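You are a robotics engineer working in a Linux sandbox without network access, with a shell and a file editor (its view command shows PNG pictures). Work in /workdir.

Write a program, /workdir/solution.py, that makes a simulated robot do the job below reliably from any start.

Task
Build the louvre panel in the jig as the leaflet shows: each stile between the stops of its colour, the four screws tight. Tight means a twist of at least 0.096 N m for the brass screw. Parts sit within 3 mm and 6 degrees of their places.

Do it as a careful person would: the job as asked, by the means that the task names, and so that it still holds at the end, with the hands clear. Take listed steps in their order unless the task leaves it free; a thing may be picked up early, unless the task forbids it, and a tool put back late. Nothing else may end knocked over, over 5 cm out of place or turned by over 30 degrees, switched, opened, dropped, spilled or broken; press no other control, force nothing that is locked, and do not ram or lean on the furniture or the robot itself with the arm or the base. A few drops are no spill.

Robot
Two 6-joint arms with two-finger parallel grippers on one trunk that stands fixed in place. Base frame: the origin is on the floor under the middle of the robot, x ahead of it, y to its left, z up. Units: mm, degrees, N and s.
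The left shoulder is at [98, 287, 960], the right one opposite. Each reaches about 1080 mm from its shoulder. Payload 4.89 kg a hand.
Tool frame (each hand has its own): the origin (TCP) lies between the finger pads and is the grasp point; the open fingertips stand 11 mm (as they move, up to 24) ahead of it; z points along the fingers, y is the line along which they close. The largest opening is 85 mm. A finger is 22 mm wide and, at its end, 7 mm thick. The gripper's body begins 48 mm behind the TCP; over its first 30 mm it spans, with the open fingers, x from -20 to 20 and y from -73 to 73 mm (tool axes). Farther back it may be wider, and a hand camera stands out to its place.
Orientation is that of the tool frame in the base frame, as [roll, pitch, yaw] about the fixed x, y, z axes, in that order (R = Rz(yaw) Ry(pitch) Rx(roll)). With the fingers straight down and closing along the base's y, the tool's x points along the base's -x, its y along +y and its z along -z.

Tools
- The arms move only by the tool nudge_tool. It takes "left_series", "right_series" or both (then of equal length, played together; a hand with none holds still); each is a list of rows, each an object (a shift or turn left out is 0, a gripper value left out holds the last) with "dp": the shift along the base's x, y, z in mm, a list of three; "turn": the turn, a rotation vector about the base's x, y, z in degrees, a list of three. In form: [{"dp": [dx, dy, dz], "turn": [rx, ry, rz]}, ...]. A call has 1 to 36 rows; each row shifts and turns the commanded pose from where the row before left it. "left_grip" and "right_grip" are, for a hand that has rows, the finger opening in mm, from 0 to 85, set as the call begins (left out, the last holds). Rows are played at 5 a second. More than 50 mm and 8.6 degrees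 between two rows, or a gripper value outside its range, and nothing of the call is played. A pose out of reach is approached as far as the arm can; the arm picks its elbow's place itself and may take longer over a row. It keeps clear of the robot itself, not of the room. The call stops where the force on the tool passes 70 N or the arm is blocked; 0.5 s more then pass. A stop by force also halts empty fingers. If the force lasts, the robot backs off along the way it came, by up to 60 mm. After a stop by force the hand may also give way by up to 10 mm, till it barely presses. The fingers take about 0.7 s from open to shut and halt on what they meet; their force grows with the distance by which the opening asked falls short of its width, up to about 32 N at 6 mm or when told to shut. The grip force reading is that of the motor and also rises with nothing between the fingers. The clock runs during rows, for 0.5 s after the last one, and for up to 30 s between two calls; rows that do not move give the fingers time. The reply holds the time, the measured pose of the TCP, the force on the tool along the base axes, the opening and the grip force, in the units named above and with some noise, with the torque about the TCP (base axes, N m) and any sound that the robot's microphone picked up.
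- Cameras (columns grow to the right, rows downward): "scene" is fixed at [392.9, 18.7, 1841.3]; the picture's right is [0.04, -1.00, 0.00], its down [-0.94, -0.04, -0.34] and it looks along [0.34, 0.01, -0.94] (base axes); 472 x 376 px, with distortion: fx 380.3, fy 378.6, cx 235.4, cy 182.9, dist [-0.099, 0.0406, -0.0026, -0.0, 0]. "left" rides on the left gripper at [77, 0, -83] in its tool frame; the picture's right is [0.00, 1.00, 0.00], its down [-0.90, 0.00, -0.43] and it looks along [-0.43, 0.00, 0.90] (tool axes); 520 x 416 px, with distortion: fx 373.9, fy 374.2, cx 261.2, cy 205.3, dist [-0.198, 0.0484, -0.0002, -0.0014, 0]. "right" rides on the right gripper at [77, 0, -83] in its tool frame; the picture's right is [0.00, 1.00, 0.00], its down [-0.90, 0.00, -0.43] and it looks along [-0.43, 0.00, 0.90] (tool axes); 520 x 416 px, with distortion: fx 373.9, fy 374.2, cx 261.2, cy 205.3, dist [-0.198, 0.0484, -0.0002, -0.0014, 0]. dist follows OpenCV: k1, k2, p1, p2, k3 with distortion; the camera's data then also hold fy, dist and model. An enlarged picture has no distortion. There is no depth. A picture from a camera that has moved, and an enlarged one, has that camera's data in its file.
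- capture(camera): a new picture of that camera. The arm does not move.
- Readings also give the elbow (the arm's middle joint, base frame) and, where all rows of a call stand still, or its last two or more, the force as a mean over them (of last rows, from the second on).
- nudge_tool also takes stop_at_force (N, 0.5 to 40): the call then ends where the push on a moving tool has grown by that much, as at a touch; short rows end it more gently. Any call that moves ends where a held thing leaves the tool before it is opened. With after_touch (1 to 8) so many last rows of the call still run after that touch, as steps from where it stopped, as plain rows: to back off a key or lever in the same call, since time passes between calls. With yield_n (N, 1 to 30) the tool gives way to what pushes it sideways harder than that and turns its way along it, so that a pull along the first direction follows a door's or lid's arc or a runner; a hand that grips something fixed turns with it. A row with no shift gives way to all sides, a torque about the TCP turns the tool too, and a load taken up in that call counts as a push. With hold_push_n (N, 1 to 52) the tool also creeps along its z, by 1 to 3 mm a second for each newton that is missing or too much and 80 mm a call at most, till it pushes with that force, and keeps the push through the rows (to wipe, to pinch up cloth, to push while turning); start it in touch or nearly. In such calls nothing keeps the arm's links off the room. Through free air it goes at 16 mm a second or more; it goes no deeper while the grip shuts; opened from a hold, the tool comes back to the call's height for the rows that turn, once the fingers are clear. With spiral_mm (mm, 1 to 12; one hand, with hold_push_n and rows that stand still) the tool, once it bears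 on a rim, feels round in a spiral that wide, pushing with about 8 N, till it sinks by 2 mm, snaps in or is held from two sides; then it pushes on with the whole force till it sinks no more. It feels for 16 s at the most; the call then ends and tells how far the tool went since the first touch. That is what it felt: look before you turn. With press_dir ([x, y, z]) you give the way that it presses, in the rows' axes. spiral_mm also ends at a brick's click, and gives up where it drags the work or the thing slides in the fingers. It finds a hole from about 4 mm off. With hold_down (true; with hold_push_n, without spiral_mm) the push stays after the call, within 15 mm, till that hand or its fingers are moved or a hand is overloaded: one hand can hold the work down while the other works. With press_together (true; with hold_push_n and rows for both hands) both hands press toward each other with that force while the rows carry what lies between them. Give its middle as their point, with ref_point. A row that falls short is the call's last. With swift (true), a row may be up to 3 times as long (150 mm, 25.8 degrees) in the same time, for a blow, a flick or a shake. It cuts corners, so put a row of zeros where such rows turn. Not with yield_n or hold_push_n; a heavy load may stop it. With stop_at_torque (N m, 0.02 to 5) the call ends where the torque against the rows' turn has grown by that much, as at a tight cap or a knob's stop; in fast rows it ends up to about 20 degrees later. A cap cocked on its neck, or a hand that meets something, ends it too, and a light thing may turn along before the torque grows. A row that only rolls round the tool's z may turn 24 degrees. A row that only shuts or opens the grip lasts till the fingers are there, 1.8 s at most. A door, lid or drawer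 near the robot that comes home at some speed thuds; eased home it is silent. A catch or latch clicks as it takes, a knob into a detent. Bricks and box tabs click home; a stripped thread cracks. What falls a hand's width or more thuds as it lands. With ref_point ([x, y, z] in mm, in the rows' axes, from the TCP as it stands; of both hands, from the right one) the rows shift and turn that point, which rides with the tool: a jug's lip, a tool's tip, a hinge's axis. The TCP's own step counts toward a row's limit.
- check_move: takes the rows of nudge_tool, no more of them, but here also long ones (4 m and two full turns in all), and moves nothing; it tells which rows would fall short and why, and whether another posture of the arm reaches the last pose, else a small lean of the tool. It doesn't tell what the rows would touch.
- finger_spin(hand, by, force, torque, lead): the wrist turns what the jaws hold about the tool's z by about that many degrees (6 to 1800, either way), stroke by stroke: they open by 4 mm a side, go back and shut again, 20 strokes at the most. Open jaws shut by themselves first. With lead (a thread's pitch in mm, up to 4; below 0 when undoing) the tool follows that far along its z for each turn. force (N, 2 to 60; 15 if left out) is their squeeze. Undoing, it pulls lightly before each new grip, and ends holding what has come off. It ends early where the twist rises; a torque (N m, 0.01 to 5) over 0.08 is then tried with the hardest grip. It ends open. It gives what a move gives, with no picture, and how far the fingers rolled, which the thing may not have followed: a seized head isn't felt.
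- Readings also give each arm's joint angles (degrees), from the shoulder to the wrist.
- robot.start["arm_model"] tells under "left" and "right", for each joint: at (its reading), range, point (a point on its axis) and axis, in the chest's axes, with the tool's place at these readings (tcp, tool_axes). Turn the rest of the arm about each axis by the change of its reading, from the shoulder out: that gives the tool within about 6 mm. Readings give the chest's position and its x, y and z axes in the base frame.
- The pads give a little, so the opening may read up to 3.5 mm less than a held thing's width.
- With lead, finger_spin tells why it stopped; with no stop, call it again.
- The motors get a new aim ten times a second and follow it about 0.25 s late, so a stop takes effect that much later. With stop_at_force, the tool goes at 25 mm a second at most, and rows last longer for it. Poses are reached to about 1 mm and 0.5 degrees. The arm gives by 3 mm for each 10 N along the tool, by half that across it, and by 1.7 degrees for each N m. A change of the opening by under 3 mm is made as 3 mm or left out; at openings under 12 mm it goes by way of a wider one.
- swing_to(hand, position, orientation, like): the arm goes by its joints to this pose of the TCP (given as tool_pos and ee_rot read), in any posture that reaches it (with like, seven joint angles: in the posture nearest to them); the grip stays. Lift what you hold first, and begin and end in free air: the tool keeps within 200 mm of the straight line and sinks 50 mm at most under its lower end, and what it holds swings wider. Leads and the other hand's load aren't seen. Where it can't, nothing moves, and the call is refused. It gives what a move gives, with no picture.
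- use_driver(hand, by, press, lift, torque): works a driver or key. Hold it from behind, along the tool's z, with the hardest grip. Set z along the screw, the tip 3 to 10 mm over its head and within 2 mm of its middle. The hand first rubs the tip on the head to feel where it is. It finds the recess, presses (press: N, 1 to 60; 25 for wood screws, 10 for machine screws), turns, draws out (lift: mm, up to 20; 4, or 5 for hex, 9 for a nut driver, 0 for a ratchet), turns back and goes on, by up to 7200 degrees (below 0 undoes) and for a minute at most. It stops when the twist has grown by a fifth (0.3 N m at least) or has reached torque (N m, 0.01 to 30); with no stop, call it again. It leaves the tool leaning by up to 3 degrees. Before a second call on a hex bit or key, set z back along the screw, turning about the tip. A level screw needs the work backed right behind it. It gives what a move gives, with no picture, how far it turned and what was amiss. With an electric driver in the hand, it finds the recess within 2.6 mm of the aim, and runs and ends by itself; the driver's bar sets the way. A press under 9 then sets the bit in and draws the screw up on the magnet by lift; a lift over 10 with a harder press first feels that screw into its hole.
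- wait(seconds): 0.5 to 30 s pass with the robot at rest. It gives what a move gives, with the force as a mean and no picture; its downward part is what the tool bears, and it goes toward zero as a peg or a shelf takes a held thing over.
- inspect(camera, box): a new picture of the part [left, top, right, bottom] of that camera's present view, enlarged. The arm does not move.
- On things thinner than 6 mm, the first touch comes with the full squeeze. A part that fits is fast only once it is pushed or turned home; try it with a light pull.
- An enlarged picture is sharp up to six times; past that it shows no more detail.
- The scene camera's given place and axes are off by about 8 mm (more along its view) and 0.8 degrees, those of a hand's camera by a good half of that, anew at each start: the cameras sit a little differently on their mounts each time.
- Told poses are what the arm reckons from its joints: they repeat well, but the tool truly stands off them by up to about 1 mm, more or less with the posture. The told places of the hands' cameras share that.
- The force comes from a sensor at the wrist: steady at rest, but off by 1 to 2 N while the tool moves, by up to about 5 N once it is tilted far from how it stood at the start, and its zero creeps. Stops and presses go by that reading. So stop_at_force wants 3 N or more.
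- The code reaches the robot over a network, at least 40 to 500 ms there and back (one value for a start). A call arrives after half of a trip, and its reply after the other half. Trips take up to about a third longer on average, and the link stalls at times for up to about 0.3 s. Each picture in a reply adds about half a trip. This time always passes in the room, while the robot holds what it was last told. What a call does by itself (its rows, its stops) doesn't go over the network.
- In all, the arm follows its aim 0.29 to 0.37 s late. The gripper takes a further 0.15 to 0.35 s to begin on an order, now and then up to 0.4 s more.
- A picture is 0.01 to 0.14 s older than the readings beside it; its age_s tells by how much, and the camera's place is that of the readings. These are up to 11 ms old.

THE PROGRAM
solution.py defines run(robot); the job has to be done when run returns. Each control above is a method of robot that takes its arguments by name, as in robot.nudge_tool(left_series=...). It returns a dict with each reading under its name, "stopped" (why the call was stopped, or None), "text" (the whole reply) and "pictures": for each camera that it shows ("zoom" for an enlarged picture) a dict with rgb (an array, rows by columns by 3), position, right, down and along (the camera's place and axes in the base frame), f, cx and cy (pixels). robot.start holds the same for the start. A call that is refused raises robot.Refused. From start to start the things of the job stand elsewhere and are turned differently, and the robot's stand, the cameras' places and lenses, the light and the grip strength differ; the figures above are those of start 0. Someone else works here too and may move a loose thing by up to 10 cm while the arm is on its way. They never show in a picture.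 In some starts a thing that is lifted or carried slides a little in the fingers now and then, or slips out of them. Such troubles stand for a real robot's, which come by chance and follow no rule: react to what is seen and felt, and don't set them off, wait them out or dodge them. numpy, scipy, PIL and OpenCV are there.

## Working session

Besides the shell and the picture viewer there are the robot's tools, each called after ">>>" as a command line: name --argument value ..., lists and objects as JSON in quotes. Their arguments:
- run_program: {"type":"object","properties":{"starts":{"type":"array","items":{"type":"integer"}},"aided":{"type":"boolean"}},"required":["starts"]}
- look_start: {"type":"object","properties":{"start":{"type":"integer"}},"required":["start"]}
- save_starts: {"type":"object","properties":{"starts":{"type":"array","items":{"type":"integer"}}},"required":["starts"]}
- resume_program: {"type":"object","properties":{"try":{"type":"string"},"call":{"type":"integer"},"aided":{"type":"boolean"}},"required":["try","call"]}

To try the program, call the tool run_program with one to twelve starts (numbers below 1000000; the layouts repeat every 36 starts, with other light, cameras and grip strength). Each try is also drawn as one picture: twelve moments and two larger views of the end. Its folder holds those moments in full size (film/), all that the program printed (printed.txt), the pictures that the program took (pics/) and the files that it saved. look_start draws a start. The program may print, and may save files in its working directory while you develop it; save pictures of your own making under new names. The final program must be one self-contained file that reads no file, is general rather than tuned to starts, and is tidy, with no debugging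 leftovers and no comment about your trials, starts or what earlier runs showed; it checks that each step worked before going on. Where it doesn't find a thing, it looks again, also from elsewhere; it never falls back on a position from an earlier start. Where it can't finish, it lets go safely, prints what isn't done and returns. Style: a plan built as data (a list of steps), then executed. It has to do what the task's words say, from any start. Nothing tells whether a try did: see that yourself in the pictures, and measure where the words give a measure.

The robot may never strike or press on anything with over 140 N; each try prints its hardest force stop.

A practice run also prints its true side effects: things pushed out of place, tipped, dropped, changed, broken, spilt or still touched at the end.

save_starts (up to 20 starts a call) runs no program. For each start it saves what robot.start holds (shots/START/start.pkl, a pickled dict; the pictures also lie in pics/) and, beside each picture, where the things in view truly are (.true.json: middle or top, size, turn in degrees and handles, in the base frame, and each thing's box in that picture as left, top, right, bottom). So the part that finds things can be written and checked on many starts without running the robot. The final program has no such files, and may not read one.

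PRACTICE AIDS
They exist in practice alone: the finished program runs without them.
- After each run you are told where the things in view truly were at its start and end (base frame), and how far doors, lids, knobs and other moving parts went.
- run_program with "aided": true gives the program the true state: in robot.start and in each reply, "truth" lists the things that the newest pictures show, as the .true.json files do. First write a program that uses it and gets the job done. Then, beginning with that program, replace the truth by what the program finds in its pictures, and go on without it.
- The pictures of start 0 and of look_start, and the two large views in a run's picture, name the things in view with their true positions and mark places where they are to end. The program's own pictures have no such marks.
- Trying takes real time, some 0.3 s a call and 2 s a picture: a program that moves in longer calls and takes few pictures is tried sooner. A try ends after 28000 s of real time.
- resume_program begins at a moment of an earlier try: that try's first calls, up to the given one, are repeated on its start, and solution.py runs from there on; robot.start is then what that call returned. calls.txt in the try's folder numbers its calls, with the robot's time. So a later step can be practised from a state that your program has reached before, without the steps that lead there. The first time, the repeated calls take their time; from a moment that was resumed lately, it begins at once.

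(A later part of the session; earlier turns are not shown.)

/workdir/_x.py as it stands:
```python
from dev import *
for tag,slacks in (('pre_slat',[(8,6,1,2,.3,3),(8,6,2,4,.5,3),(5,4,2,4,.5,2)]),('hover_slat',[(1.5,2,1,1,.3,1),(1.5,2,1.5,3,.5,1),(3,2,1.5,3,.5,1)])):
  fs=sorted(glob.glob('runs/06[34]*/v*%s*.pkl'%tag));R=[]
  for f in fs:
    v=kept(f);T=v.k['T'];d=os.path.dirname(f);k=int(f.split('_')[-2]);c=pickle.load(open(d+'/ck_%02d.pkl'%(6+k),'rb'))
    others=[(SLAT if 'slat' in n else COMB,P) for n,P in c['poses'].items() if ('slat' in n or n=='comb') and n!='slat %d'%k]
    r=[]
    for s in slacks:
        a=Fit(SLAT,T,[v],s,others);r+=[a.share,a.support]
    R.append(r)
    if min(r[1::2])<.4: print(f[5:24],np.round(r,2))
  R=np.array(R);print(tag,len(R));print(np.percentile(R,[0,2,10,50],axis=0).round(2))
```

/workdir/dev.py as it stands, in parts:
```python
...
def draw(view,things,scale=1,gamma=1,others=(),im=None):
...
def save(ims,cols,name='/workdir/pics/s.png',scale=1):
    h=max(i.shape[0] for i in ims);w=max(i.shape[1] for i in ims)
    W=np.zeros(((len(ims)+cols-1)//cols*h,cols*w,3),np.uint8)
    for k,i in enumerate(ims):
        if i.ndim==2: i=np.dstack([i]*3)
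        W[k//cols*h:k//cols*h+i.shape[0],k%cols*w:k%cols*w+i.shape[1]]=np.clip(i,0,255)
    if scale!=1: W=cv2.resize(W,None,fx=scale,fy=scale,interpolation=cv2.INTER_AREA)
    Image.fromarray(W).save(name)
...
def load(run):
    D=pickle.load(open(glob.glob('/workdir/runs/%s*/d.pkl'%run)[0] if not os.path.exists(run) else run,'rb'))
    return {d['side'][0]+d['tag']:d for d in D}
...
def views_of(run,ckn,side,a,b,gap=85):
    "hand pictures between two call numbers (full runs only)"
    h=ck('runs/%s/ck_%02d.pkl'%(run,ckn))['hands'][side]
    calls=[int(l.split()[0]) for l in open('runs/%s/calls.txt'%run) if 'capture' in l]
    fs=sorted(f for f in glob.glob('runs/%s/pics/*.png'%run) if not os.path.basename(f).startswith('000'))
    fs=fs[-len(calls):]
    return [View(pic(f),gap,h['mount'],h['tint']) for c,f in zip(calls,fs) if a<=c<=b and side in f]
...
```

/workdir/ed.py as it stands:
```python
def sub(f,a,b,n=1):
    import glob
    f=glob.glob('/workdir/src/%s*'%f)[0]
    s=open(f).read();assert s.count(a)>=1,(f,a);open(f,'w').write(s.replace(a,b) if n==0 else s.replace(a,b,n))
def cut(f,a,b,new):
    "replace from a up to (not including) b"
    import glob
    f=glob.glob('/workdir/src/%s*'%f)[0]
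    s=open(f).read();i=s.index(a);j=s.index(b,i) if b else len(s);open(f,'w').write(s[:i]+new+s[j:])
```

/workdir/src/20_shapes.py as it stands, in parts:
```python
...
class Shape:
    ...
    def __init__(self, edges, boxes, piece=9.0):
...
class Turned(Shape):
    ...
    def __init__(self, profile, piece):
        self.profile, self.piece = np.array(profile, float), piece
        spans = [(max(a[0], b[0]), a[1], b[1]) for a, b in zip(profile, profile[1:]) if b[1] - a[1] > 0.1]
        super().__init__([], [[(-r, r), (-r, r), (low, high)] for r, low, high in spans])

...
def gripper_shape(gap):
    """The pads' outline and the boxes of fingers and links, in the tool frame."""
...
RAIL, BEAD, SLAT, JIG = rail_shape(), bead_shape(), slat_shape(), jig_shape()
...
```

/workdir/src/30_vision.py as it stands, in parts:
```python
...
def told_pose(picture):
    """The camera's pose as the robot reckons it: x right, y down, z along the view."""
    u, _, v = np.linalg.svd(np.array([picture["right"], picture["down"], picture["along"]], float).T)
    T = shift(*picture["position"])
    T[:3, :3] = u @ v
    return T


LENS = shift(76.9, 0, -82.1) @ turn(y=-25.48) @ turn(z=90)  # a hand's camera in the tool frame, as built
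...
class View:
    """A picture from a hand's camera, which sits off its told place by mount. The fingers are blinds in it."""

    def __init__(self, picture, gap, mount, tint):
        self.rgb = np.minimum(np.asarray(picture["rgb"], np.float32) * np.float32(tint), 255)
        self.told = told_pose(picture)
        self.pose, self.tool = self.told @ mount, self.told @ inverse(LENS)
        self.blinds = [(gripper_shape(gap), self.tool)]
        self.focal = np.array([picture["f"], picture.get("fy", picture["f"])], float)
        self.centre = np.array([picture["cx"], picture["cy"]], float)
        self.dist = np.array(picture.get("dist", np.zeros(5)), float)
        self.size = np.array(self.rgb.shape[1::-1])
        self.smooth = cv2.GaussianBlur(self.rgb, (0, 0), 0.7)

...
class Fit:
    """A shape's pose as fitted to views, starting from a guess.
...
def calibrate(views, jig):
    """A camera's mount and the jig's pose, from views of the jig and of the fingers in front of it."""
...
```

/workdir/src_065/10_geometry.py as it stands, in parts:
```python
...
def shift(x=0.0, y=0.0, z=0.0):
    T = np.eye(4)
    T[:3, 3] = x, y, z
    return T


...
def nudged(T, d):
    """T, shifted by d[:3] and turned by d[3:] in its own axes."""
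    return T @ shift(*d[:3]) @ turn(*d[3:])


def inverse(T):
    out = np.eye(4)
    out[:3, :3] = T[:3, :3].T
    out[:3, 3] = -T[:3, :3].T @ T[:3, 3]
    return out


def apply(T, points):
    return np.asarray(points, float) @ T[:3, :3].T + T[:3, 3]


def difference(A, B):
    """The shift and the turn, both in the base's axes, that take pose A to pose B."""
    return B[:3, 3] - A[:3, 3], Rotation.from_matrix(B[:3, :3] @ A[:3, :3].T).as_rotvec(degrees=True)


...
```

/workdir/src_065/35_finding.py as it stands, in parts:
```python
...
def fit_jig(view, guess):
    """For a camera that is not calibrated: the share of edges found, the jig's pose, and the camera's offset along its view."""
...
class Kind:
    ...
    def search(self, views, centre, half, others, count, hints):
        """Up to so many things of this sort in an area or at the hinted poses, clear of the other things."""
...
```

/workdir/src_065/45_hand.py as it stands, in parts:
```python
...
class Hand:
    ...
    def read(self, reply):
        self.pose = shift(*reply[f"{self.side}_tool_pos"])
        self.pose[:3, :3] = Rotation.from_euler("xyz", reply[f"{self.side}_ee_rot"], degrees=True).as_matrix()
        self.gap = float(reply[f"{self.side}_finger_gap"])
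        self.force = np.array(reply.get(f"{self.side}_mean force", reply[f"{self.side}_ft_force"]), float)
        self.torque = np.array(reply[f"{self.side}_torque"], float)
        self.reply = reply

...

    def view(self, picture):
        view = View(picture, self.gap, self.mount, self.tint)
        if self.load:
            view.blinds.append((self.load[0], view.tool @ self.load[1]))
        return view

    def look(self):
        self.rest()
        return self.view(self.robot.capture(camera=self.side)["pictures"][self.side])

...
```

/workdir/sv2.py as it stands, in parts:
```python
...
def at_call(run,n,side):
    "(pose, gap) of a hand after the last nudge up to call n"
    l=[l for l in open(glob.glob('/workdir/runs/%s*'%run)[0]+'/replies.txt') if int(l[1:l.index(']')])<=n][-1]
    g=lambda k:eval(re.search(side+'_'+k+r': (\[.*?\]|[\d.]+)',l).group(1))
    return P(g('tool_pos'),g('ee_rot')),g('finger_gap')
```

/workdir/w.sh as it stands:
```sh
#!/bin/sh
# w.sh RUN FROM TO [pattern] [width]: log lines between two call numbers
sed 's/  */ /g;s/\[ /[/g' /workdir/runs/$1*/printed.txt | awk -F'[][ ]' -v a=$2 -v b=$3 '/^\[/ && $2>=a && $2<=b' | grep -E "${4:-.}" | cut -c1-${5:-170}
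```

```bash
cd /workdir && for d in runs/06[345]_*; do echo -n "${d#runs/} "; grep -h calibrated $d/printed.txt | sed -E 's/.*calibrated (r|l)[a-z]* <\[([^]]*)\] r\[([^]]*)\]>.*> ([0-9.]+)$/\1 \2 | \3 |\4;/' | tr -s ' ' | tr '\n' ' '; echo; done; ls runs/065_start1004/pics | head -30 | tr '\n' ' '; cat dev.py | head -30
```

```text
063_start301 r -0.4 -7.1 -4.1 | 0.1 -0.3 -0. |0.93; l 1. 0.7 -0.4 | 0.4 -0. -0.4 |0.91; 
063_start305 r 2.8 1.8 -1.1 | -0.1 0.1 0. |0.93; l 2.7 0.5 3. | 0.1 0.1 0. |0.94; 
063_start307 r -6.4 0.9 -1.7 | 0.1 0.8 -0.1 |0.91; l 1.5 -1.5 -2.8 | -0.1 -0.1 0.1 |0.89; 
063_start308 r 0.1 -1.5 -4.7 | -0.6 -0.6 0.5 |0.91; l -0.4 -0. 4.5 | 0.1 -0.1 -0.3 |0.90; 
063_start309 r 2.8 -1.8 -3.8 | 0. 1. -0.3 |0.93; l 3.3 2.4 -3.1 | 0.3 -0.1 -0.5 |0.91; 
063_start310 r -7.1 -0.7 5.3 | -0.7 -0.1 -0.2 |0.89; l -3.8 0.2 4.7 | -0.1 0. 0.4 |0.87; 
063_start312 r -1.9 0.4 7.3 | 0.3 -0.1 -0.2 |0.91; l 2.6 0.5 -0.4 | 0.2 0.2 -0.2 |0.91; 
063_start313 r 5.6 2.8 -5.3 | 0.4 0.2 0.4 |0.90; l 1.4 4. -3.6 | 0.2 0.2 -0.2 |0.89; 
063_start314 r 2.5 2.2 12.8 | -0.3 -0. 0.3 |0.92; l 1.9 -2.2 -10.1 | 0.1 0.1 0.4 |0.95; 
063_start315 r 4.9 3.3 8.2 | -0.1 -0.1 -0.1 |0.94; l 0.5 -4.3 9. | 0.1 0.2 0.1 |0.94; 
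063_start316 r 0.8 -2.7 -9.5 | 0.1 0.2 -0.2 |0.91; l 2.8 1. -9.3 | -0.2 0.2 -0.1 |0.91; 
063_start317 r 0.3 2.1 -2.8 | -0.3 -0.1 -0.2 |0.91; l -4.4 -2.5 -5. | 0.5 0.3 -0.8 |0.92; 
064_start318 r 0.5 2.2 4.7 | 0.1 -0.4 -0.6 |0.91; l 1.2 -0.6 -4.3 | 0.2 -0.4 0.1 |0.95; 
064_start319 r -5.2 1.1 3.4 | 0. -0.2 0.1 |0.94; l -0.9 -0.7 -3.9 | 0. 0. 0.1 |0.93; 
064_start320 r 1. 1.6 -1.3 | -0.1 -0.4 0.1 |0.92; l 2.7 -0.8 -5.3 | 0. 0.4 0.4 |0.92; 
064_start321 r 2.4 -4.4 -6.1 | 0.3 0.1 -0.2 |0.93; l -4.4 3.7 9.2 | 0.3 0.2 0.2 |0.89; 
064_start322 r -2.4 1. -2.6 | -0. -0.4 0.3 |0.92; l 3. 2.6 -2.1 | 0.2 0.4 0.3 |0.92; 
064_start323 r -3.9 5.7 -0.1 | 0.1 -0.1 -0.4 |0.92; l -4.8 6.5 12.3 | -0. 0.2 0.5 |0.89; 
064_start324 r -2.6 0.2 -0.9 | 0.2 0.2 -0.2 |0.93; l 1.9 2.6 -14.8 | -0.2 -0.1 -0.2 |0.91; 
064_start325 r -2.9 -0.8 3.4 | -0. -0.2 0.1 |0.90; l -3.2 0.2 -0.9 | 0.1 0.8 0.3 |0.88; 
064_start326 r 2.2 0.1 2.9 | -0.2 0.2 0.2 |0.94; l -2.4 -6. 7.1 | 0.2 -0. -0.2 |0.92; 
064_start327 r 1.9 -0.9 5.9 | 0.2 0.3 0.3 |0.93; l 2.3 1.9 -1.4 | 0.4 -0.1 0.2 |0.93; 
064_start344 r -0.6 -3.2 1.3 | -0.1 0.1 0.5 |0.93; l -1.5 0.2 -2.4 | 0.2 0.1 0.3 |0.87; 
064_start348 r -6.7 -1.1 -6.1 | 0.4 0.3 0.1 |0.96; l -1.3 3. 4.2 | -0.2 0.2 -0.1 |0.90; 
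065_start1000 r -0.6 3.3 1.2 | -0. 0.1 -0.3 |0.94; l 0.6 -0.7 -4.4 | 0.2 0.5 -0.3 |0.94; 
065_start1001 r 0.6 0.2 -8. | -0. -0.1 -0.1 |0.93; l 1.4 -0.4 -3. | -0.4 0.4 -0.1 |0.92; 
065_start1002 r -2.8 -5.8 -1.9 | -0.1 0.3 -0.4 |0.93; l -0.4 -5.5 -8. | -0.3 0.4 -0.1 |0.95; 
065_start1003 r -3.1 6.2 0.6 | -0.2 0.2 -0.6 |0.93; l -1.6 -0.1 -6.6 | 0.3 0.1 0.1 |0.94; 
065_start1004 r -0.9 9.7 -5.7 | -0.2 0.2 -0.1 |0.82; l -4.8 2.4 1.7 | 0.5 0.6 0.2 |0.92; 
065_start1005 r 1.5 -2.2 4.4 | 0.2 -0.2 0.1 |0.93; l 3.3 -2.1 -6.8 | 0.3 -0.1 0.4 |0.92; 
065_start1006 r 2.9 -3.1 -7.7 | 0.1 0.4 0.1 |0.93; l -1.1 2.4 -4.7 | 0.6 0.2 0.2 |0.93; 
065_start1007 r 2.7 1.4 -5.5 | -0.3 -0. -0. |0.91; l 0.1 0.3 8.2 | 0.4 0.2 -0.2 |0.94; 
065_start1008 r 1.2 3.1 2.3 | 0.3 0.2 -0.2 |0.92; l -4.4 4.7 6.9 | -0.1 0. -0.5 |0.90; 
065_start1009 r -4. 0.8 1.5 | -0.3 0.1 -0.2 |0.92; l -1. -4.7 -7.9 | -0.4 0.4 -0.5 |0.91; 
065_start1010 r 1.4 3.3 -3.8 | 0.2 -0.2 -0. |0.93; l -3.2 -3.2 6.5 | -0.6 0.1 0. |0.92; 
065_start1011 r 1.1 4. 3.4 | -0.1 0.7 -0.5 |0.91; l -2.7 1.2 -4.9 | -0.1 0.7 -0.4 |0.38; r 1.1 4.1 3.3 | -0.1 0.7 -0.5 |0.88; l -0. 1.7 -4.2 | 0. 0.4 -0.1 |0.38; r 1. 4.1 3.3 | -0.1 0.7 -0.5 |0.91; l 0.8 1. -6.8 | -0.1 0.2 -0.1 |0.47; r 1. 4.1 3.3 | -0.1 0.7 -0.5 |0.91; l 0.9 -0.1 -4.1 | -0.3 0.2 -0.1 |0.45; r 1.2 4.1 3.2 | -0.1 0.7 -0.4 |0.90; l -0.2 2.5 -4. | 0.1 0.4 -0. |0.40; r 1.1 4. 3.2 | -0.1 0.7 -0.5 |0.91; l 0.4 4.3 -19.8 | 0.2 0.3 0. |0.83; 
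000_left.json 000_left.png 000_right.json 000_right.png 000_scene.json 000_scene.png 005_right.json 005_right.png 009_right.json 009_right.png 014_right.json 014_right.png 018_right.json 018_right.png 023_right.json 023_right.png 027_right.json 027_right.png 033_left.json 033_left.png 038_left.json 038_left.png 042_left.json 042_left.png 047_left.json 047_left.png 051_left.json 051_left.png 056_left.json 056_left.png import glob,pickle,os,sys,time,json
for f in sorted(glob.glob('/workdir/src/[0-8]*.py')): exec(compile(open(f).read(),f,'exec'))
from PIL import Image
np.set_printoptions(precision=2,suppress=True,linewidth=200)
def draw(view,things,scale=1,gamma=1,others=(),im=None):
    if im is None:
        im=cv2.resize((255*np.clip(view.rgb/255,0,1)**gamma).astype(np.uint8),None,fx=scale,fy=scale,interpolation=cv2.INTER_CUBIC)
    for shape,T in things:
        m,h=shape.pieces(apply(inverse(T),view.pose[:3,3]));m=apply(T,m);h=h@T[:3,:3].T
        if not len(m): continue
        k=view.sees(m,[o for o in others if o[1] is not T],shape)
        for a,b in zip(view.project((m-.5*h)[k]),view.project((m+.5*h)[k])):
            cv2.line(im,tuple(np.round(((a+.5)*scale-.5)*16).astype(int)),tuple(np.round(((b+.5)*scale-.5)*16).astype(int)),(0,255,255),1,cv2.LINE_AA,4)
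    return im
def save(ims,cols,name='/workdir/pics/s.png',scale=1):
    h=max(i.shape[0] for i in ims);w=max(i.shape[1] for i in ims)
    W=np.zeros(((len(ims)+cols-1)//cols*h,cols*w,3),np.uint8)
    for k,i in enumerate(ims):
        if i.ndim==2: i=np.dstack([i]*3)
        W[k//cols*h:k//cols*h+i.shape[0],k%cols*w:k%cols*w+i.shape[1]]=np.clip(i,0,255)
    if scale!=1: W=cv2.resize(W,None,fx=scale,fy=scale,interpolation=cv2.INTER_AREA)
    Image.fromarray(W).save(name)
def label(im,t):
    im=np.ascontiguousarray(np.clip(im,0,255).astype(np.uint8))
    cv2.putText(im,str(t),(4,16),0,.5,(0,0,0),3);cv2.putText(im,str(t),(4,16),0,.5,(255,255,0),1);return im
def edge_offsets(shape,pairs,width=2.5):
    "pairs: (view,T,others). per-edge offset perpendicular to the edge, in the shape's frame"
    A={};
    for v,T,o in pairs:
        t=Trace(v,shape,T,o,6)
```

```bash
cd /workdir && grep -n -A32 "^def fit_jig" src/35*; cat runs/065_start1004/pics/$(ls runs/065_start1004/pics | grep json | sed -n 6p); cat x.sh
```

```text
124:def fit_jig(view, guess):
125-    """For a camera that is not calibrated: the share of edges found, the jig's pose, and the camera's offset along its view."""
126-    fits = []
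127-    for along in (-12, -4, 4, 12):
128-        view.pose = view.told @ shift(z=along)
129-        fit = Fit(JIG, guess, [view], (12, 12, 3, 0.6, 0.6, 3))
130-        fits.append((fit.share, flat(*fit.pose[:2, 3], PLATE, yaw_of(fit.pose)), along + fit.pose[2, 3] - PLATE))
131-    return max(fits, key=lambda fit: fit[0])
132-
133-
134-def find_jig(view, centre):
135-    peaks = Plan([view], PLATE + 42 - BENCH, centre, (330, 400)).scan(JIG_PATTERN, range(0, 360, 4), 3)
136-    return max((fit_jig(view, above(T, PLATE - BENCH)) for _, T in peaks), key=lambda fit: fit[0])
137-
138-
139-def outline(hue, length, width, rim=8):
140-    """The pattern of a bar in one colour, with a rim in others."""
141-    x, y = length / 2, width / 2
142-    return [(hue, 1, [((-x, x), (-y, y))]), (hue, -0.3, both_ends((x + 3, x + 3 + rim), (-y, y))),
143-            (hue, -0.5, both_sides((-x, x), (y + 3, y + 3 + rim)))]
144-
145-
146-def stile_pattern(colour):
147-    return [(colour, 1, both_ends((105, 133), (-14, 3))), ("brown", 0.3, [((-100, 100), (-14, 14))]),
148-            ("brown", 0.2, both_ends((105, 135), (6, 14)))]
149-
150-
151-def lies_clear(shape, T, things):
152-    """Whether the middle line of a shape at this pose stays outside these things."""
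153-    spine = (shape.low[0] + shape.high[0]) / 2 + np.outer(np.linspace(-0.4, 0.4, 9), [shape.size[0], 0, 0])
154-    return gaps_to(apply(T, spine)[None], np.zeros(9), things)[0] > 1.0
155-
156-
{"position": [711.3, 221.3, 1011.0], "right": [0.8652, 0.5013, -0.0043], "down": [0.4716, -0.8111, 0.3461], "along": [0.17, -0.3015, -0.9382], "f": 373.9, "cx": 261.2, "cy": 205.3, "fy": 374.2, "dist": [-0.198, 0.0484, -0.0002, -0.0014, 0], "model": "radial", "age_s": 0.033}#!/bin/sh
# runs python from stdin with the dev helpers
cd /workdir; (echo "from dev import *"; cat) > /workdir/_x.py; python3 _x.py
```

```bash
cd /workdir && cat > cal.py <<'E'
from dev import *
import re
from multiprocessing import Pool
def pictures_of(d,side):
    fs=sorted(glob.glob(d+'/pics/*_%s.json'%side),key=lambda f:int(os.path.basename(f).split('_')[0]))[1:]
    fs=fs[1:6] if side=='right' else fs[:5]
    out=[]
    for f in fs:
        p=json.load(open(f));p['rgb']=np.array(Image.open(f[:-4]+'png').convert('RGB'));out.append(p)
    return out
def views_of(d,side,fake=np.eye(4)):
    vs=[View(p,g,np.eye(4),np.ones(3)) for p,g in zip(pictures_of(d,side),(85,35,55,20,45))]
    return vs
def result(d,side):
    c=pickle.load(open(d+'/ck_01.pkl','rb'))['hands'][side];return c['mount'],c['jig']
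E
./x.sh <<'E'
from cal import *
d='runs/065_start1004';vs=views_of(d,'right');m,j=result(d,'right')
ims=[]
for v in vs[:4]:
    v.pose=v.told@m;ims.append(draw(v,[(JIG,j),v.blinds[0]],1.4))
save(ims,2)
E
```

```text
(no output)
```

View /workdir/pics/s.png

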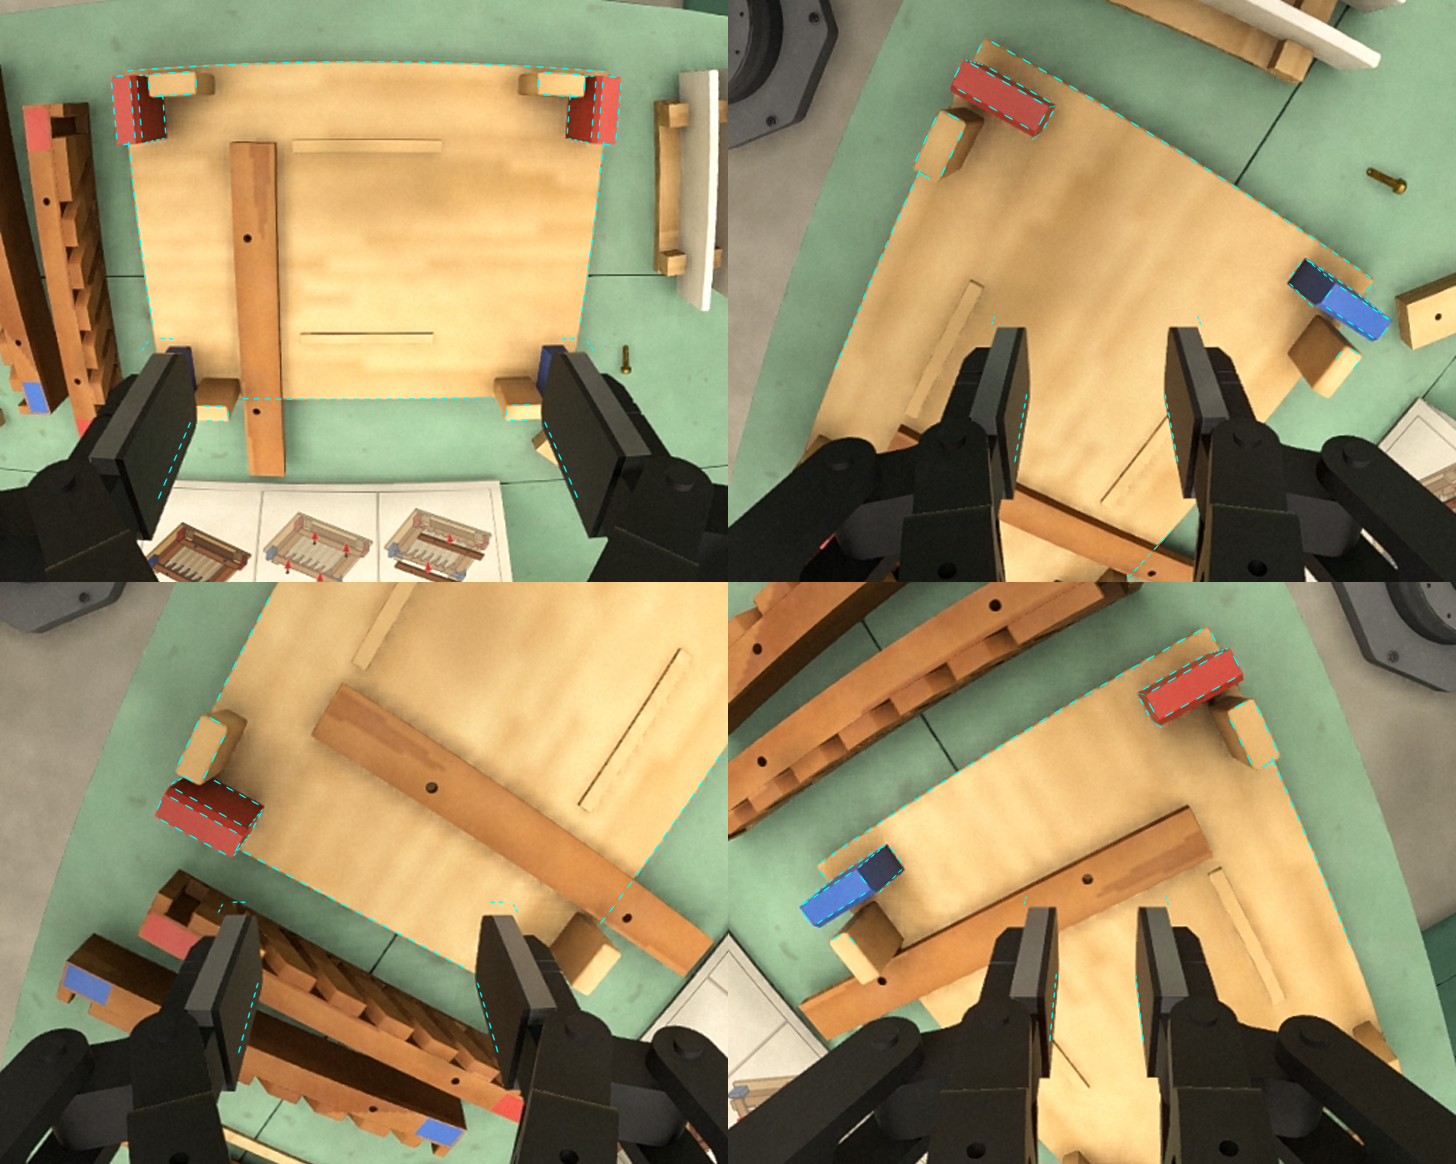

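```bash
cd /workdir; ./x.sh <<'E'
from cal import *
def stage1(views,jig):
    slack = np.array([6, 6, 12, 0.8, 0.8, 0.8, 20, 20, 0.1, 0.03, 0.03, 3])
    corners = list(itertools.product((-100, 100), (-140, 140), (20,)))
    fits=[Fit(JIG, jig, [v], (14, 14, 4, 0.7, 0.7, 1.0)) for v in views]
    seen = [inverse(v.pose) @ f.pose for v,f in zip(views,fits)]
    def misfit(x):
        gaps = [apply(nudged(v.told, x[:6]) @ T, corners) - apply(nudged(jig, x[6:]), corners) for v, T in zip(views, seen)]
        return np.r_[np.ravel(gaps), x / slack]
    return least_squares(misfit, np.zeros(12), loss="soft_l1").x,np.array([f.share for f in fits])
def one(a):
    d,side=a
    vs=views_of(d,side);m,j=result(d,side)
    _,jig,along=fit_jig(vs[0],j)
    for v in vs: v.pose=v.told@shift(z=along)
    x,s=stage1(vs,jig)
    return d[5:],side,round(along-m[2,3],1),x[:3]-m[:3,3],s
ds=[d for d in sorted(glob.glob('runs/0[456]*')) if os.path.exists(d+'/ck_01.pkl')]
print(len(ds))
R=Pool(2).map(one,[(d,s) for d in ds for s in('right','left')])
E=np.array([r[3] for r in R]);print(np.median(E,0),np.percentile(np.abs(E),[50,90,97],axis=0))
for r in R:
    if np.abs(r[3][:2]).max()>1.3 or r[4].min()<.7: print(*r)
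E
```

```text
84multiprocessing.pool.RemoteTraceback: 
"""
Traceback (most recent call last):
  File "/workdir/_x.py", line 15, in one
    _,jig,along=fit_jig(vs[0],j)
                        ~~^^^
IndexError: list index out of range
"""

The above exception was the direct cause of the following exception:

Traceback (most recent call last):
  File "/workdir/_x.py", line 21, in <module>
    R=Pool(2).map(one,[(d,s) for d in ds for s in('right','left')])
IndexError: list index out of range
```

```bash
cd /workdir && cat >> cal.py <<'E'
ds=[d for d in sorted(glob.glob('/workdir/runs/0[3-9]*')) if os.path.exists(d+'/ck_01.pkl') and len(glob.glob(d+'/pics/0*_left.json'))>5 and len(glob.glob(d+'/pics/0*_right.json'))>6]
E
sed -i '/^ds=/d' _x.py && sed -i 's/d\[5:\]/d[14:]/' _x.py && python3 _x.py
```

```text
72
[-0.08 -0.22  0.02] [[0.26 0.33 0.09]
 [0.68 0.8  0.2 ]
 [0.91 1.04 0.26]]
065_start1011 left 12.9 [ 8.61 -3.26 13.12] [0.54 0.6  0.68 0.71 0.67]
```

```bash
cd /workdir && ./x.sh <<'E'
from cal import *
def one(d,side):
    calls=[l.split() for l in open(d+'/calls.txt')]
    caps=[int(c[0]) for c in calls if c[3]=='capture']
    n=caps[1 if side=='right' else 6]
    L=[l for l in open(d+'/replies.txt') if int(l[1:l.index(']')])<n][-1]
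    g=lambda k: eval(re.search(side+'_'+k+r': (\[[^\]]*\])',L).group(1))
    T=shift(*g('tool_pos'));T[:3,:3]=Rotation.from_euler('xyz',g('ee_rot'),degrees=True).as_matrix()
    told=told_pose(pictures_of(d,side)[0])
    return np.r_[difference(LENS,inverse(T)@told)]
R=[(d[14:],s,one(d,s)) for d in ds if os.path.exists(d+'/replies.txt') for s in('right','left')]
E=np.array([r[2] for r in R]);print(len(R),np.median(E,0),np.percentile(np.abs(E),[50,90,97],axis=0))
for r in R:
    if np.abs(r[2][:3]).max()>.8 or '1004' in r[0]: print(*r)
E
```

```text
144 [-0.35  0.1   0.12  0.05 -0.01 -0.  ] [[0.39 0.22 0.2  0.06 0.04 0.05]
 [1.13 0.48 0.56 0.13 0.1  0.11]
 [1.48 0.61 1.04 0.16 0.19 0.14]]
053_start151 left [-1.    0.14  0.2  -0.03 -0.02 -0.1 ]
053_start152 left [-0.96 -0.18  0.28  0.08  0.1   0.04]
053_start153 left [-0.8   0.33  0.1   0.01 -0.02 -0.04]
053_start155 left [-0.99  0.32  0.44  0.05  0.01 -0.01]
053_start157 left [-1.49 -0.28 -0.12 -0.25  0.57  0.02]
053_start159 left [-1.15  0.52  0.2   0.14  0.02  0.02]
057_start180 left [-1.47  0.7   1.34  0.1  -0.01  0.04]
057_start198 left [-0.87  0.18  0.39  0.03  0.07 -0.05]
057_start204 left [-0.94  0.28 -0.21  0.12 -0.03  0.02]
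057_start206 left [-1.14  0.34  0.59  0.03  0.04  0.03]
057_start207 left [-0.88  0.28  0.49  0.16 -0.01  0.02]
057_start209 left [-1.04  0.46  0.08  0.19 -0.05 -0.09]
057_start215 left [-1.17  0.38  0.23  0.13 -0.    0.14]
061_start300 left [-0.93  0.02  0.37  0.01 -0.18  0.01]
061_start303 left [-0.81  0.38  0.32  0.08  0.03 -0.11]
061_start304 left [-1.38 -0.38 -0.7  -0.19  0.35 -0.01]
061_start305 left [-1.08  0.79 -0.01  0.02 -0.02 -0.04]
061_start308 left [-1.16  0.08  0.36  0.06  0.03 -0.05]
061_start309 left [-1.1   0.43  0.21  0.05  0.04  0.09]
061_start311 left [-0.8  -0.16  0.22  0.06  0.06 -0.1 ]
063_start301 left [-1.27  0.52  0.35 -0.03  0.04 -0.05]
063_start305 left [-0.98  0.42 -0.   -0.   -0.03  0.01]
063_start309 left [-0.88 -0.02 -0.16  0.11 -0.02  0.08]
063_start310 right [0.07 0.46 1.08 0.04 0.   0.04]
063_start315 left [-1.17 -0.18  0.85  0.02  0.08  0.08]
063_start316 left [-1.52 -0.08 -0.31 -0.04  0.41 -0.13]
064_start318 left [-1.14  0.32  0.55  0.13 -0.   -0.12]
064_start319 left [-1.36  0.52  0.25  0.05 -0.02  0.02]
064_start320 left [-0.85  0.56  0.19 -0.   -0.02 -0.11]
064_start323 left [ 0.54 -0.24  0.95  0.02 -0.09 -0.08]
064_start324 left [-1.62  0.42  1.89  0.1   0.    0.01]
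064_start325 left [-0.85 -0.07  0.44  0.03  0.22  0.04]
065_start1002 left [-0.84 -0.2   0.48  0.05  0.07  0.03]
065_start1003 left [-0.83  0.49 -0.11  0.05  0.01 -0.  ]
065_start1004 right [ 2.88 -0.36  1.68  0.02  0.04  0.05]
065_start1004 left [-0.76  0.34  0.3   0.09  0.03  0.04]
065_start1007 left [-0.87  0.6   0.43  0.09  0.03 -0.02]
065_start1008 left [-0.86  0.48  0.19  0.02 -0.05  0.04]
065_start1011 left [-3.98  0.31  7.14  0.1  -0.03  0.01]
```

```bash
cd /workdir && grep -n "View(\|\.view(\|LENS\|\.tool\b" src/* devlib.py dev.py | cut -c1-170; ./x.sh <<'E'
R=[]
for f in sorted(glob.glob('shots/*/start.pkl')):
    s=pickle.load(open(f,'rb'))
    for side in('left','right'):
        tool=told_pose(s['pictures'][side])@inverse(LENS)
        R.append(apply(inverse(tool),s[side+'_tool_pos']))
R=np.array(R);print(len(R),np.median(R,0),np.percentile(np.abs(R),[50,90,97,100],axis=0))
E
```

```text
src/30_vision.py:13:LENS = shift(76.9, 0, -82.1) @ turn(y=-25.48) @ turn(z=90)  # a hand's camera in the tool frame, as built
src/30_vision.py:31:        self.pose, self.tool = self.told @ mount, self.told @ inverse(LENS)
src/30_vision.py:32:        self.blinds = [(gripper_shape(gap), self.tool)]
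src/45_hand.py:212:        view = View(picture, self.gap, self.mount, self.tint)
src/45_hand.py:214:            view.blinds.append((self.load[0], view.tool @ self.load[1]))
src/45_hand.py:219:        return self.view(self.robot.capture(camera=self.side)["pictures"][self.side])
src/45_hand.py:225:            camera = turn(z=yaw + dy) @ turn(y=25.48 - tilt - dt) @ FINGERS_DOWN @ LENS
src/45_hand.py:228:            options.append((cost + 40 * (dt < 0) + 25 * (dt > 40 or scale > 1.3), camera @ inverse(LENS)))
src/45_hand.py:237:                 if not hidden((T @ LENS)[:3, 3], points, things, 0.0).any())
src/55_woodwork.py:114:    shape, fit = hand.load[0], fit_slid(hand, view.tool, [view], slack)
src/55_woodwork.py:116:    note("load", hand.gap, fit.share, fit.support, np.r_[difference(view.tool @ hand.load[1], fit.pose)])  # dev
src/55_woodwork.py:119:    hand.load = shape, inverse(view.tool) @ fit.pose
dev.py:70:    return View(d['pic'],d['gap'],mount,tint)
dev.py:101:    return [View(pic(f),gap,h['mount'],h['tint']) for f in fs]
dev.py:108:    return [View(pic(f),gap,h['mount'],h['tint']) for c,f in zip(calls,fs) if a<=c<=b and side in f]
72 [ 0.44  0.13 -0.16] [[0.48 0.18 0.19]
 [0.9  0.33 0.49]
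 [1.92 0.42 1.39]
 [3.53 0.5  5.78]]
```

```bash
cd /workdir && ./x.sh <<'E'
R=[];N=[]
for d in sorted(glob.glob('runs/06[345]*')):
    r=[]
    for k in range(4,14):
        f=d+'/ck_%02d.pkl'%k
        if not os.path.exists(f): continue
        c=pickle.load(open(f,'rb'));vs=glob.glob(d+'/v%04d_panel*'%(c['calls']-1))
        if vs:
            v=pickle.load(open(vs[0],'rb'))[0];r.append(np.r_[difference(np.eye(4),inverse(v['tool'])@c['hands']['right']['pose'])])
    if r: print(d[5:],np.mean(r,0),np.std(r,0)[:4],c['hands']['right']['mount'][:3,3].round(1));R.append(np.mean(r,0))
print(np.median(R,0))
E
```

```text
063_start301 [ 0.03  0.09  0.03  0.06 -0.03  0.02] [0.18 0.1  0.1  0.03] [-0.4 -7.1 -4.1]
063_start305 [0.13 0.07 0.1  0.04 0.06 0.02] [0.22 0.12 0.1  0.03] [ 2.8  1.8 -1.1]
063_start307 [ 0.09  0.27 -0.01 -0.13  0.01  0.04] [0.13 0.15 0.15 0.03] [-6.4  0.9 -1.7]
063_start308 [ 0.02  0.2  -0.13 -0.03 -0.01  0.09] [0.15 0.23 0.09 0.03] [ 0.1 -1.5 -4.7]
063_start309 [ 0.01  0.33 -0.02 -0.01 -0.04 -0.09] [0.14 0.15 0.12 0.03] [ 2.8 -1.8 -3.8]
063_start310 [ 0.02  0.2   0.01  0.01  0.04 -0.02] [0.13 0.12 0.14 0.03] [-7.1 -0.7  5.3]
063_start312 [ 0.04 -0.01 -0.06  0.07 -0.02  0.07] [0.19 0.11 0.15 0.03] [-1.9  0.4  7.3]
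063_start313 [ 0.12  0.39  0.19 -0.07  0.07 -0.09] [0.13 0.15 0.13 0.03] [ 5.6  2.8 -5.3]
063_start314 [-0.01  0.03 -0.05  0.04 -0.04  0.08] [0.11 0.08 0.17 0.03] [ 2.5  2.2 12.8]
063_start315 [ 0.05  0.08 -0.06  0.07 -0.01 -0.03] [0.17 0.14 0.18 0.02] [4.9 3.3 8.2]
063_start316 [-0.01  0.16  0.   -0.08 -0.02  0.07] [0.15 0.11 0.11 0.03] [ 0.8 -2.7 -9.5]
063_start317 [ 0.06  0.12 -0.01  0.04  0.    0.01] [0.12 0.14 0.16 0.03] [ 0.3  2.1 -2.8]
064_start318 [ 0.11  0.15  0.05 -0.04  0.04  0.04] [0.11 0.23 0.22 0.03] [0.5 2.2 4.7]
064_start319 [ 0.07  0.19 -0.01  0.   -0.01 -0.02] [0.1  0.17 0.13 0.03] [-5.2  1.1  3.4]
064_start320 [ 0.06 -0.06  0.02  0.05  0.02  0.12] [0.14 0.12 0.1  0.03] [ 1.   1.6 -1.3]
064_start322 [ 0.18  0.27  0.07 -0.    0.06 -0.07] [0.18 0.16 0.18 0.03] [-2.4  1.  -2.6]
064_start323 [0.08 0.08 0.01 0.03 0.06 0.05] [0.14 0.13 0.18 0.03] [-3.9  5.7 -0.1]
064_start324 [ 0.02  0.23  0.01 -0.03 -0.02 -0.  ] [0.16 0.16 0.14 0.03] [-2.6  0.2 -0.9]
064_start325 [-0.17  0.17 -0.25 -0.02 -0.14 -0.02] [0.15 0.11 0.15 0.03] [-2.9 -0.8  3.4]
064_start326 [ 0.04  0.23  0.08 -0.03  0.07  0.01] [0.1  0.15 0.16 0.03] [2.2 0.1 2.9]
064_start327 [ 0.08  0.17  0.13 -0.    0.06  0.  ] [0.12 0.14 0.18 0.02] [ 1.9 -0.9  5.9]
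064_start344 [-0.19 -0.04 -0.18  0.11 -0.09  0.11] [0.14 0.11 0.1  0.03] [-0.6 -3.2  1.3]
064_start348 [-0.02  0.16 -0.12  0.01 -0.07 -0.04] [0.25 0.16 0.17 0.02] [-6.7 -1.1 -6.1]
065_start1000 [ 0.03  0.38 -0.02 -0.05 -0.02 -0.06] [0.11 0.16 0.16 0.03] [-0.6  3.3  1.2]
065_start1001 [0.15 0.03 0.08 0.07 0.07 0.04] [0.14 0.12 0.22 0.03] [ 0.6  0.2 -8. ]
065_start1002 [ 0.03  0.28 -0.09  0.01 -0.01 -0.1 ] [0.2  0.15 0.14 0.02] [-2.8 -5.8 -1.9]
065_start1003 [-0.67  0.21 -0.41 -0.02  0.02  0.01] [0.09 0.15 0.09 0.03] [-3.1  6.2  0.6]
065_start1005 [-0.12  0.3  -0.13 -0.08 -0.09  0.  ] [0.15 0.17 0.15 0.02] [ 1.5 -2.2  4.4]
065_start1006 [ 0.08  0.16  0.01 -0.05  0.01  0.09] [0.17 0.15 0.14 0.03] [ 2.9 -3.1 -7.7]
065_start1007 [ 0.06  0.39 -0.05 -0.06 -0.   -0.02] [0.13 0.16 0.18 0.03] [ 2.7  1.4 -5.5]
065_start1008 [ 0.12  0.25  0.09 -0.01  0.04 -0.02] [0.13 0.14 0.18 0.03] [1.2 3.1 2.3]
065_start1009 [ 0.15  0.31 -0.   -0.02  0.11 -0.04] [0.17 0.16 0.18 0.03] [-4.   0.8  1.5]
065_start1010 [ 0.12  0.16  0.02 -0.03  0.06 -0.01] [0.17 0.13 0.1  0.03] [ 1.4  3.3 -3.8]
065_start1011 [ 0.06  0.33  0.04 -0.05  0.06 -0.04] [0.13 0.12 0.16 0.03] [1.1 4.  3.2]
[ 0.06  0.18 -0.   -0.01  0.    0.  ]
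```

```bash
cd /workdir && python3 - <<'E'
from ed import *
sub('30','''    def __init__(self, picture, gap, mount, tint):
        self.rgb = np.minimum(np.asarray(picture["rgb"], np.float32) * np.float32(tint), 255)
        self.told = told_pose(picture)
        self.pose, self.tool = self.told @ mount, self.told @ inverse(LENS)
        self.blinds = [(gripper_shape(gap), self.tool)]
''','''    def __init__(self, picture, hand):
        self.rgb = np.minimum(np.asarray(picture["rgb"], np.float32) * np.float32(hand.tint), 255)
        self.told = told_pose(picture)
        self.pose, self.tool = self.told @ hand.mount, self.told @ inverse(LENS)
        self.tool[:3, 3] = hand.pose[:3, 3]
        self.blinds = [(gripper_shape(hand.gap), self.tool)]
        if hand.load:
            self.blinds.append((hand.load[0], self.tool @ hand.load[1]))
''')
sub('30','''A picture from a hand's camera, which sits off its told place by mount. The fingers are blinds in it.''','''A picture from a hand's camera. The fingers and what they hold are blinds in it.''')
cut('45','    def view(self, picture):','    def look(self):','')
sub('45','return self.view(self.robot.capture(camera=self.side)["pictures"][self.side])','return View(self.robot.capture(camera=self.side)["pictures"][self.side], self)')
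sub('35','for along in (-12, -4, 4, 12):','for along in range(-24, 25, 6):')
E
python3 - <<'E'
s=open('/workdir/cal.py').read()
s=s.replace("vs=[View(p,g,np.eye(4),np.ones(3)) for p,g in zip(pictures_of(d,side),(85,35,55,20,45))]",
"""from types import SimpleNamespace as NS
    off={('1004','right'):(2.9,0,1.7),('1011','left'):(-3.2,0,6.8)}.get((d[-4:],side),(0,0,0))
    vs=[View(p,NS(gap=g,mount=np.eye(4),tint=np.ones(3),load=None,pose=told_pose(p)@inverse(shift(*off)@LENS))) for p,g in zip(pictures_of(d,side),(85,35,55,20,45))]""")
open('/workdir/cal.py','w').write(s)
E
./x.sh <<'E'
from cal import *
def one(a):
    d,side=a
    vs=views_of(d,side);m,j=result(d,side)
    s,jig,along=fit_jig(vs[0],j)
    for v in vs: v.pose=v.told@shift(z=along)
    M,J,q=calibrate(vs,jig)
    return d[14:],side,round(s,2),round(along-M[2,3],1),M[:3,3]-m[:3,3],M[:3,3],round(q,2)
R=Pool(2).map(one,[(d,s) for d in ds for s in('right','left')])
print(min(r[-1] for r in R),max(abs(r[3]) for r in R))
for r in R:
    if np.abs(r[4]).max()>.4 or r[-1]<.86 or abs(r[3])>5: print(*r)
E
```

```text
0.84 3.4
053_start146 left 0.98 -0.7 [-0.01  0.43 -0.01] [-4.09  1.66 -7.05] 0.91
053_start148 left 0.97 1.6 [0.02 0.46 0.05] [ 0.33 -3.29 -5.77] 0.92
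053_start149 left 0.95 -0.5 [-0.01 -0.42 -0.02] [-4.05 -0.94  5.17] 0.91
053_start156 right 0.97 -2.5 [0.39 0.45 0.36] [-2.05  5.25  3.91] 0.88
053_start156 left 0.97 -0.9 [0.05 0.57 0.08] [6.39 1.99 1.12] 0.92
053_start158 right 0.98 1.4 [-0.02  0.46 -0.04] [ 0.92 -5.12 -5.84] 0.93
053_start159 right 0.95 1.1 [ 0.06  1.11 -0.05] [-7.33 -2.07  3.9 ] 0.9
057_start180 right 0.97 0.5 [0.02 0.43 0.24] [ 1.2  -0.45  8.12] 0.93
057_start207 right 0.98 0.1 [-0.02  0.63  0.01] [-2.13 -1.87 -6.97] 0.94
057_start207 left 0.95 0.0 [-0.    0.45  0.13] [ 5.68 -0.75 -9.06] 0.93
057_start208 right 0.94 -1.9 [0.02 0.67 0.07] [-3.2   3.02  1.02] 0.91
057_start211 left 0.96 -1.5 [-0.05  1.02 -0.02] [6.58 3.09 2.35] 0.92
061_start300 left 0.96 0.9 [-0.    0.43 -0.09] [ 0.03 -0.83 -3.24] 0.93
061_start302 left 0.94 -2.5 [-0.25 -0.16 -0.04] [-4.08  5.59  0.67] 0.85
061_start304 right 0.97 -1.6 [0.32 0.47 0.23] [1.25 4.47 9.31] 0.87
061_start309 left 0.96 -1.1 [0.11 0.41 0.08] [ 3.58  2.84 -2.95] 0.89
061_start310 left 0.95 -0.8 [ 0.03  0.49 -0.16] [-3.91  0.39  4.48] 0.91
063_start308 right 0.97 -0.1 [-0.03  0.41  0.02] [ 0.06 -1.06 -4.64] 0.92
063_start309 right 0.97 1.1 [-0.02  0.54  0.2 ] [ 2.76 -1.22 -3.64] 0.93
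063_start309 left 0.96 -0.5 [0.08 0.46 0.09] [ 3.38  2.83 -2.99] 0.89
063_start312 right 0.96 1.0 [-0.04  0.41 -0.1 ] [-1.95  0.83  7.18] 0.92
063_start312 left 0.95 -0.3 [-0.06  0.42 -0.04] [ 2.53  0.91 -0.43] 0.92
063_start313 right 0.97 -1.1 [-0.1   0.83  0.07] [ 5.48  3.62 -5.25] 0.91
063_start313 left 0.93 -1.4 [0.21 0.02 0.02] [ 1.58  4.06 -3.6 ] 0.85
064_start318 right 0.96 -0.4 [-0.07  0.59  0.15] [0.46 2.75 4.84] 0.93
064_start322 right 0.98 -0.5 [0.04 0.57 0.03] [-2.33  1.53 -2.54] 0.92
064_start325 left 0.96 0.2 [ 0.03  0.47 -0.14] [-3.18  0.72 -1.08] 0.88
064_start344 left 0.95 -0.0 [0.29 0.03 0.08] [-1.2   0.23 -2.28] 0.84
065_start1001 left 0.98 -0.6 [0.01 0.52 0.04] [ 1.45  0.12 -2.96] 0.94
065_start1002 right 0.97 2.0 [ 0.02  1.04 -0.06] [-2.73 -4.79 -1.97] 0.92
065_start1004 right 0.9 -3.4 [-0.56  0.02 -0.24] [-1.48  9.72 -5.99] 0.94
065_start1008 left 0.94 -2.2 [0.01 0.49 0.15] [-4.35  5.22  7.  ] 0.91
065_start1009 right 0.97 -1.1 [ 0.02  0.5  -0.14] [-4.02  1.29  1.36] 0.93
065_start1010 left 0.97 0.1 [-0.02  0.51  0.29] [-3.18 -2.71  6.82] 0.92
```

```bash
cd /workdir && ./w.sh 065_start1010 728 830 'grasp|gripped|load|sight|drive|SUNK|twist|out|TROUBLE|weight|SOUND|STOP' 170
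```

```text
[730 1424] gripped 42.00 [1.81 -1.63 4.05] [-0.41 -0.26 0.89 0.22 0.26 0.11]
[733 1429] weight driver 3.50 0.06
[737 1437] load 42.00 0.98 0.96 [-0.61 0.42 -0.43 0.2 0.3 0.11]
[744 1452] sight 0.64 [1.45 -0.46 0.48] [0.28 0.39 0.59 0.57 0.43 0. ] 0.89 [0.31 -1.72 -0.1 ]
[748 1462] drive 13 [1.65 -0.65 7.83] [0.25 0.52 0.02] [-0.18 0.47 -5.61 -0.04 -0.21 -0.03] 42.00
[749 1466] drive 13 [1.64 -0.73 8.26] [0.22 0.51 -0.05] [-0.68 0.67 -11.31 -0.1 -0.29 -0.03] 42.00
[750 1470] SOUND click
[750 1470] drive 13 [1.97 -0.96 9.19] [0.2 0.58 0.51] [0.32 0.37 -13.01 -0.1 -0.17 1. ] 42.00
[750 1470] SUNK screw 1 True 787.41
[756 1483] twist 0.18 [2.21 -1.08 2.64] [0.24 0.51 0.28] <[872.9 -69.5 994.4] r[-179.8 46. 150.3]>
[757 1484] twist 0.03 [2.1 -1. 2.7] [0.22 0.49 0.13] <[872.8 -69.6 994.4] r[-179.9 46. 150.8]>
[759 1488] out [1.2 -1.2 -1.2] <[873.5 -70. 1025.7] r[-179.8 46. 150.8]> [-1.1, -0.9, 3.3]
[765 1498] load 42.00 0.97 0.92 [-0.55 0.34 -0.29 0. 0.65 0.07]
[774 1518] sight 0.69 [2.78 -5.94 1.83] [0.26 0.33 0.48 0.59 0.45 0. ] 0.85 [1.53 -1.06 -0.44]
[777 1527] drive 13 [1.31 -0.18 4.9 ] [0.46 0.35 0.03] [-0.22 0.99 -12.12 0.35 -0.59 0.08] 42.00
[778 1531] drive 13 [2.52 0.28 9.54] [0.52 0.35 0.12] [-0.32 0.59 -12.12 0.39 -0.83 0.02] 42.00
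[779 1535] drive 18 [2.8 0.31 14.34] [0.29 0.16 0.14] [-0.62 0.89 -12.12 0.36 -0.92 0.12] 42.00
[779 1535] SUNK screw 2 False 786.68
[785 1548] twist -0.05 [2.54 -0.94 2.66] [0.1 0.5 0.05] <[872.9 75.8 993.1] r[179.6 47.2 156.3]>
[787 1551] out [1.6 -1. -1. ] <[873. 76.1 1024.4] r[179.6 47.1 156.4]> [-0.8, -0.6, 3.2]
[790 1557] TROUBLE tighten screw 2 the screw has not been driven home None None
[796 1565] load 42.00 0.50 0.41 [-2.06 0.36 2.37 -2.42 -5.9 -0.54]
[797 1565] TROUBLE tighten screw 2 the driver has shifted in the fingers None None
[803 1573] load 42.00 0.50 0.41 [-1.41 0.01 2.23 -2.29 -5.61 -0.51]
[811 1590] sight 0.45 [-17.84 7.58 1.61] [0.4 0.47 0.83 0.7 0.6 0. ] 0.92 [1.13 -0.81 10.83]
[812 1590] TROUBLE tighten screw 2 the bit and the screw are not to be seen None None
[818 1601] load 42.00 0.56 0.51 [-1.43 0.6 0.41 -0.26 -0.69 -0.47]
[827 1620] sight 0.38 [-17.53 8.49 1.35] [0.32 0.43 1.07 0.73 0.6 0. ] 0.92 [0.83 -1.3 10.86]
[828 1620] TROUBLE tighten screw 2 the bit and the screw are not to be seen None None
```

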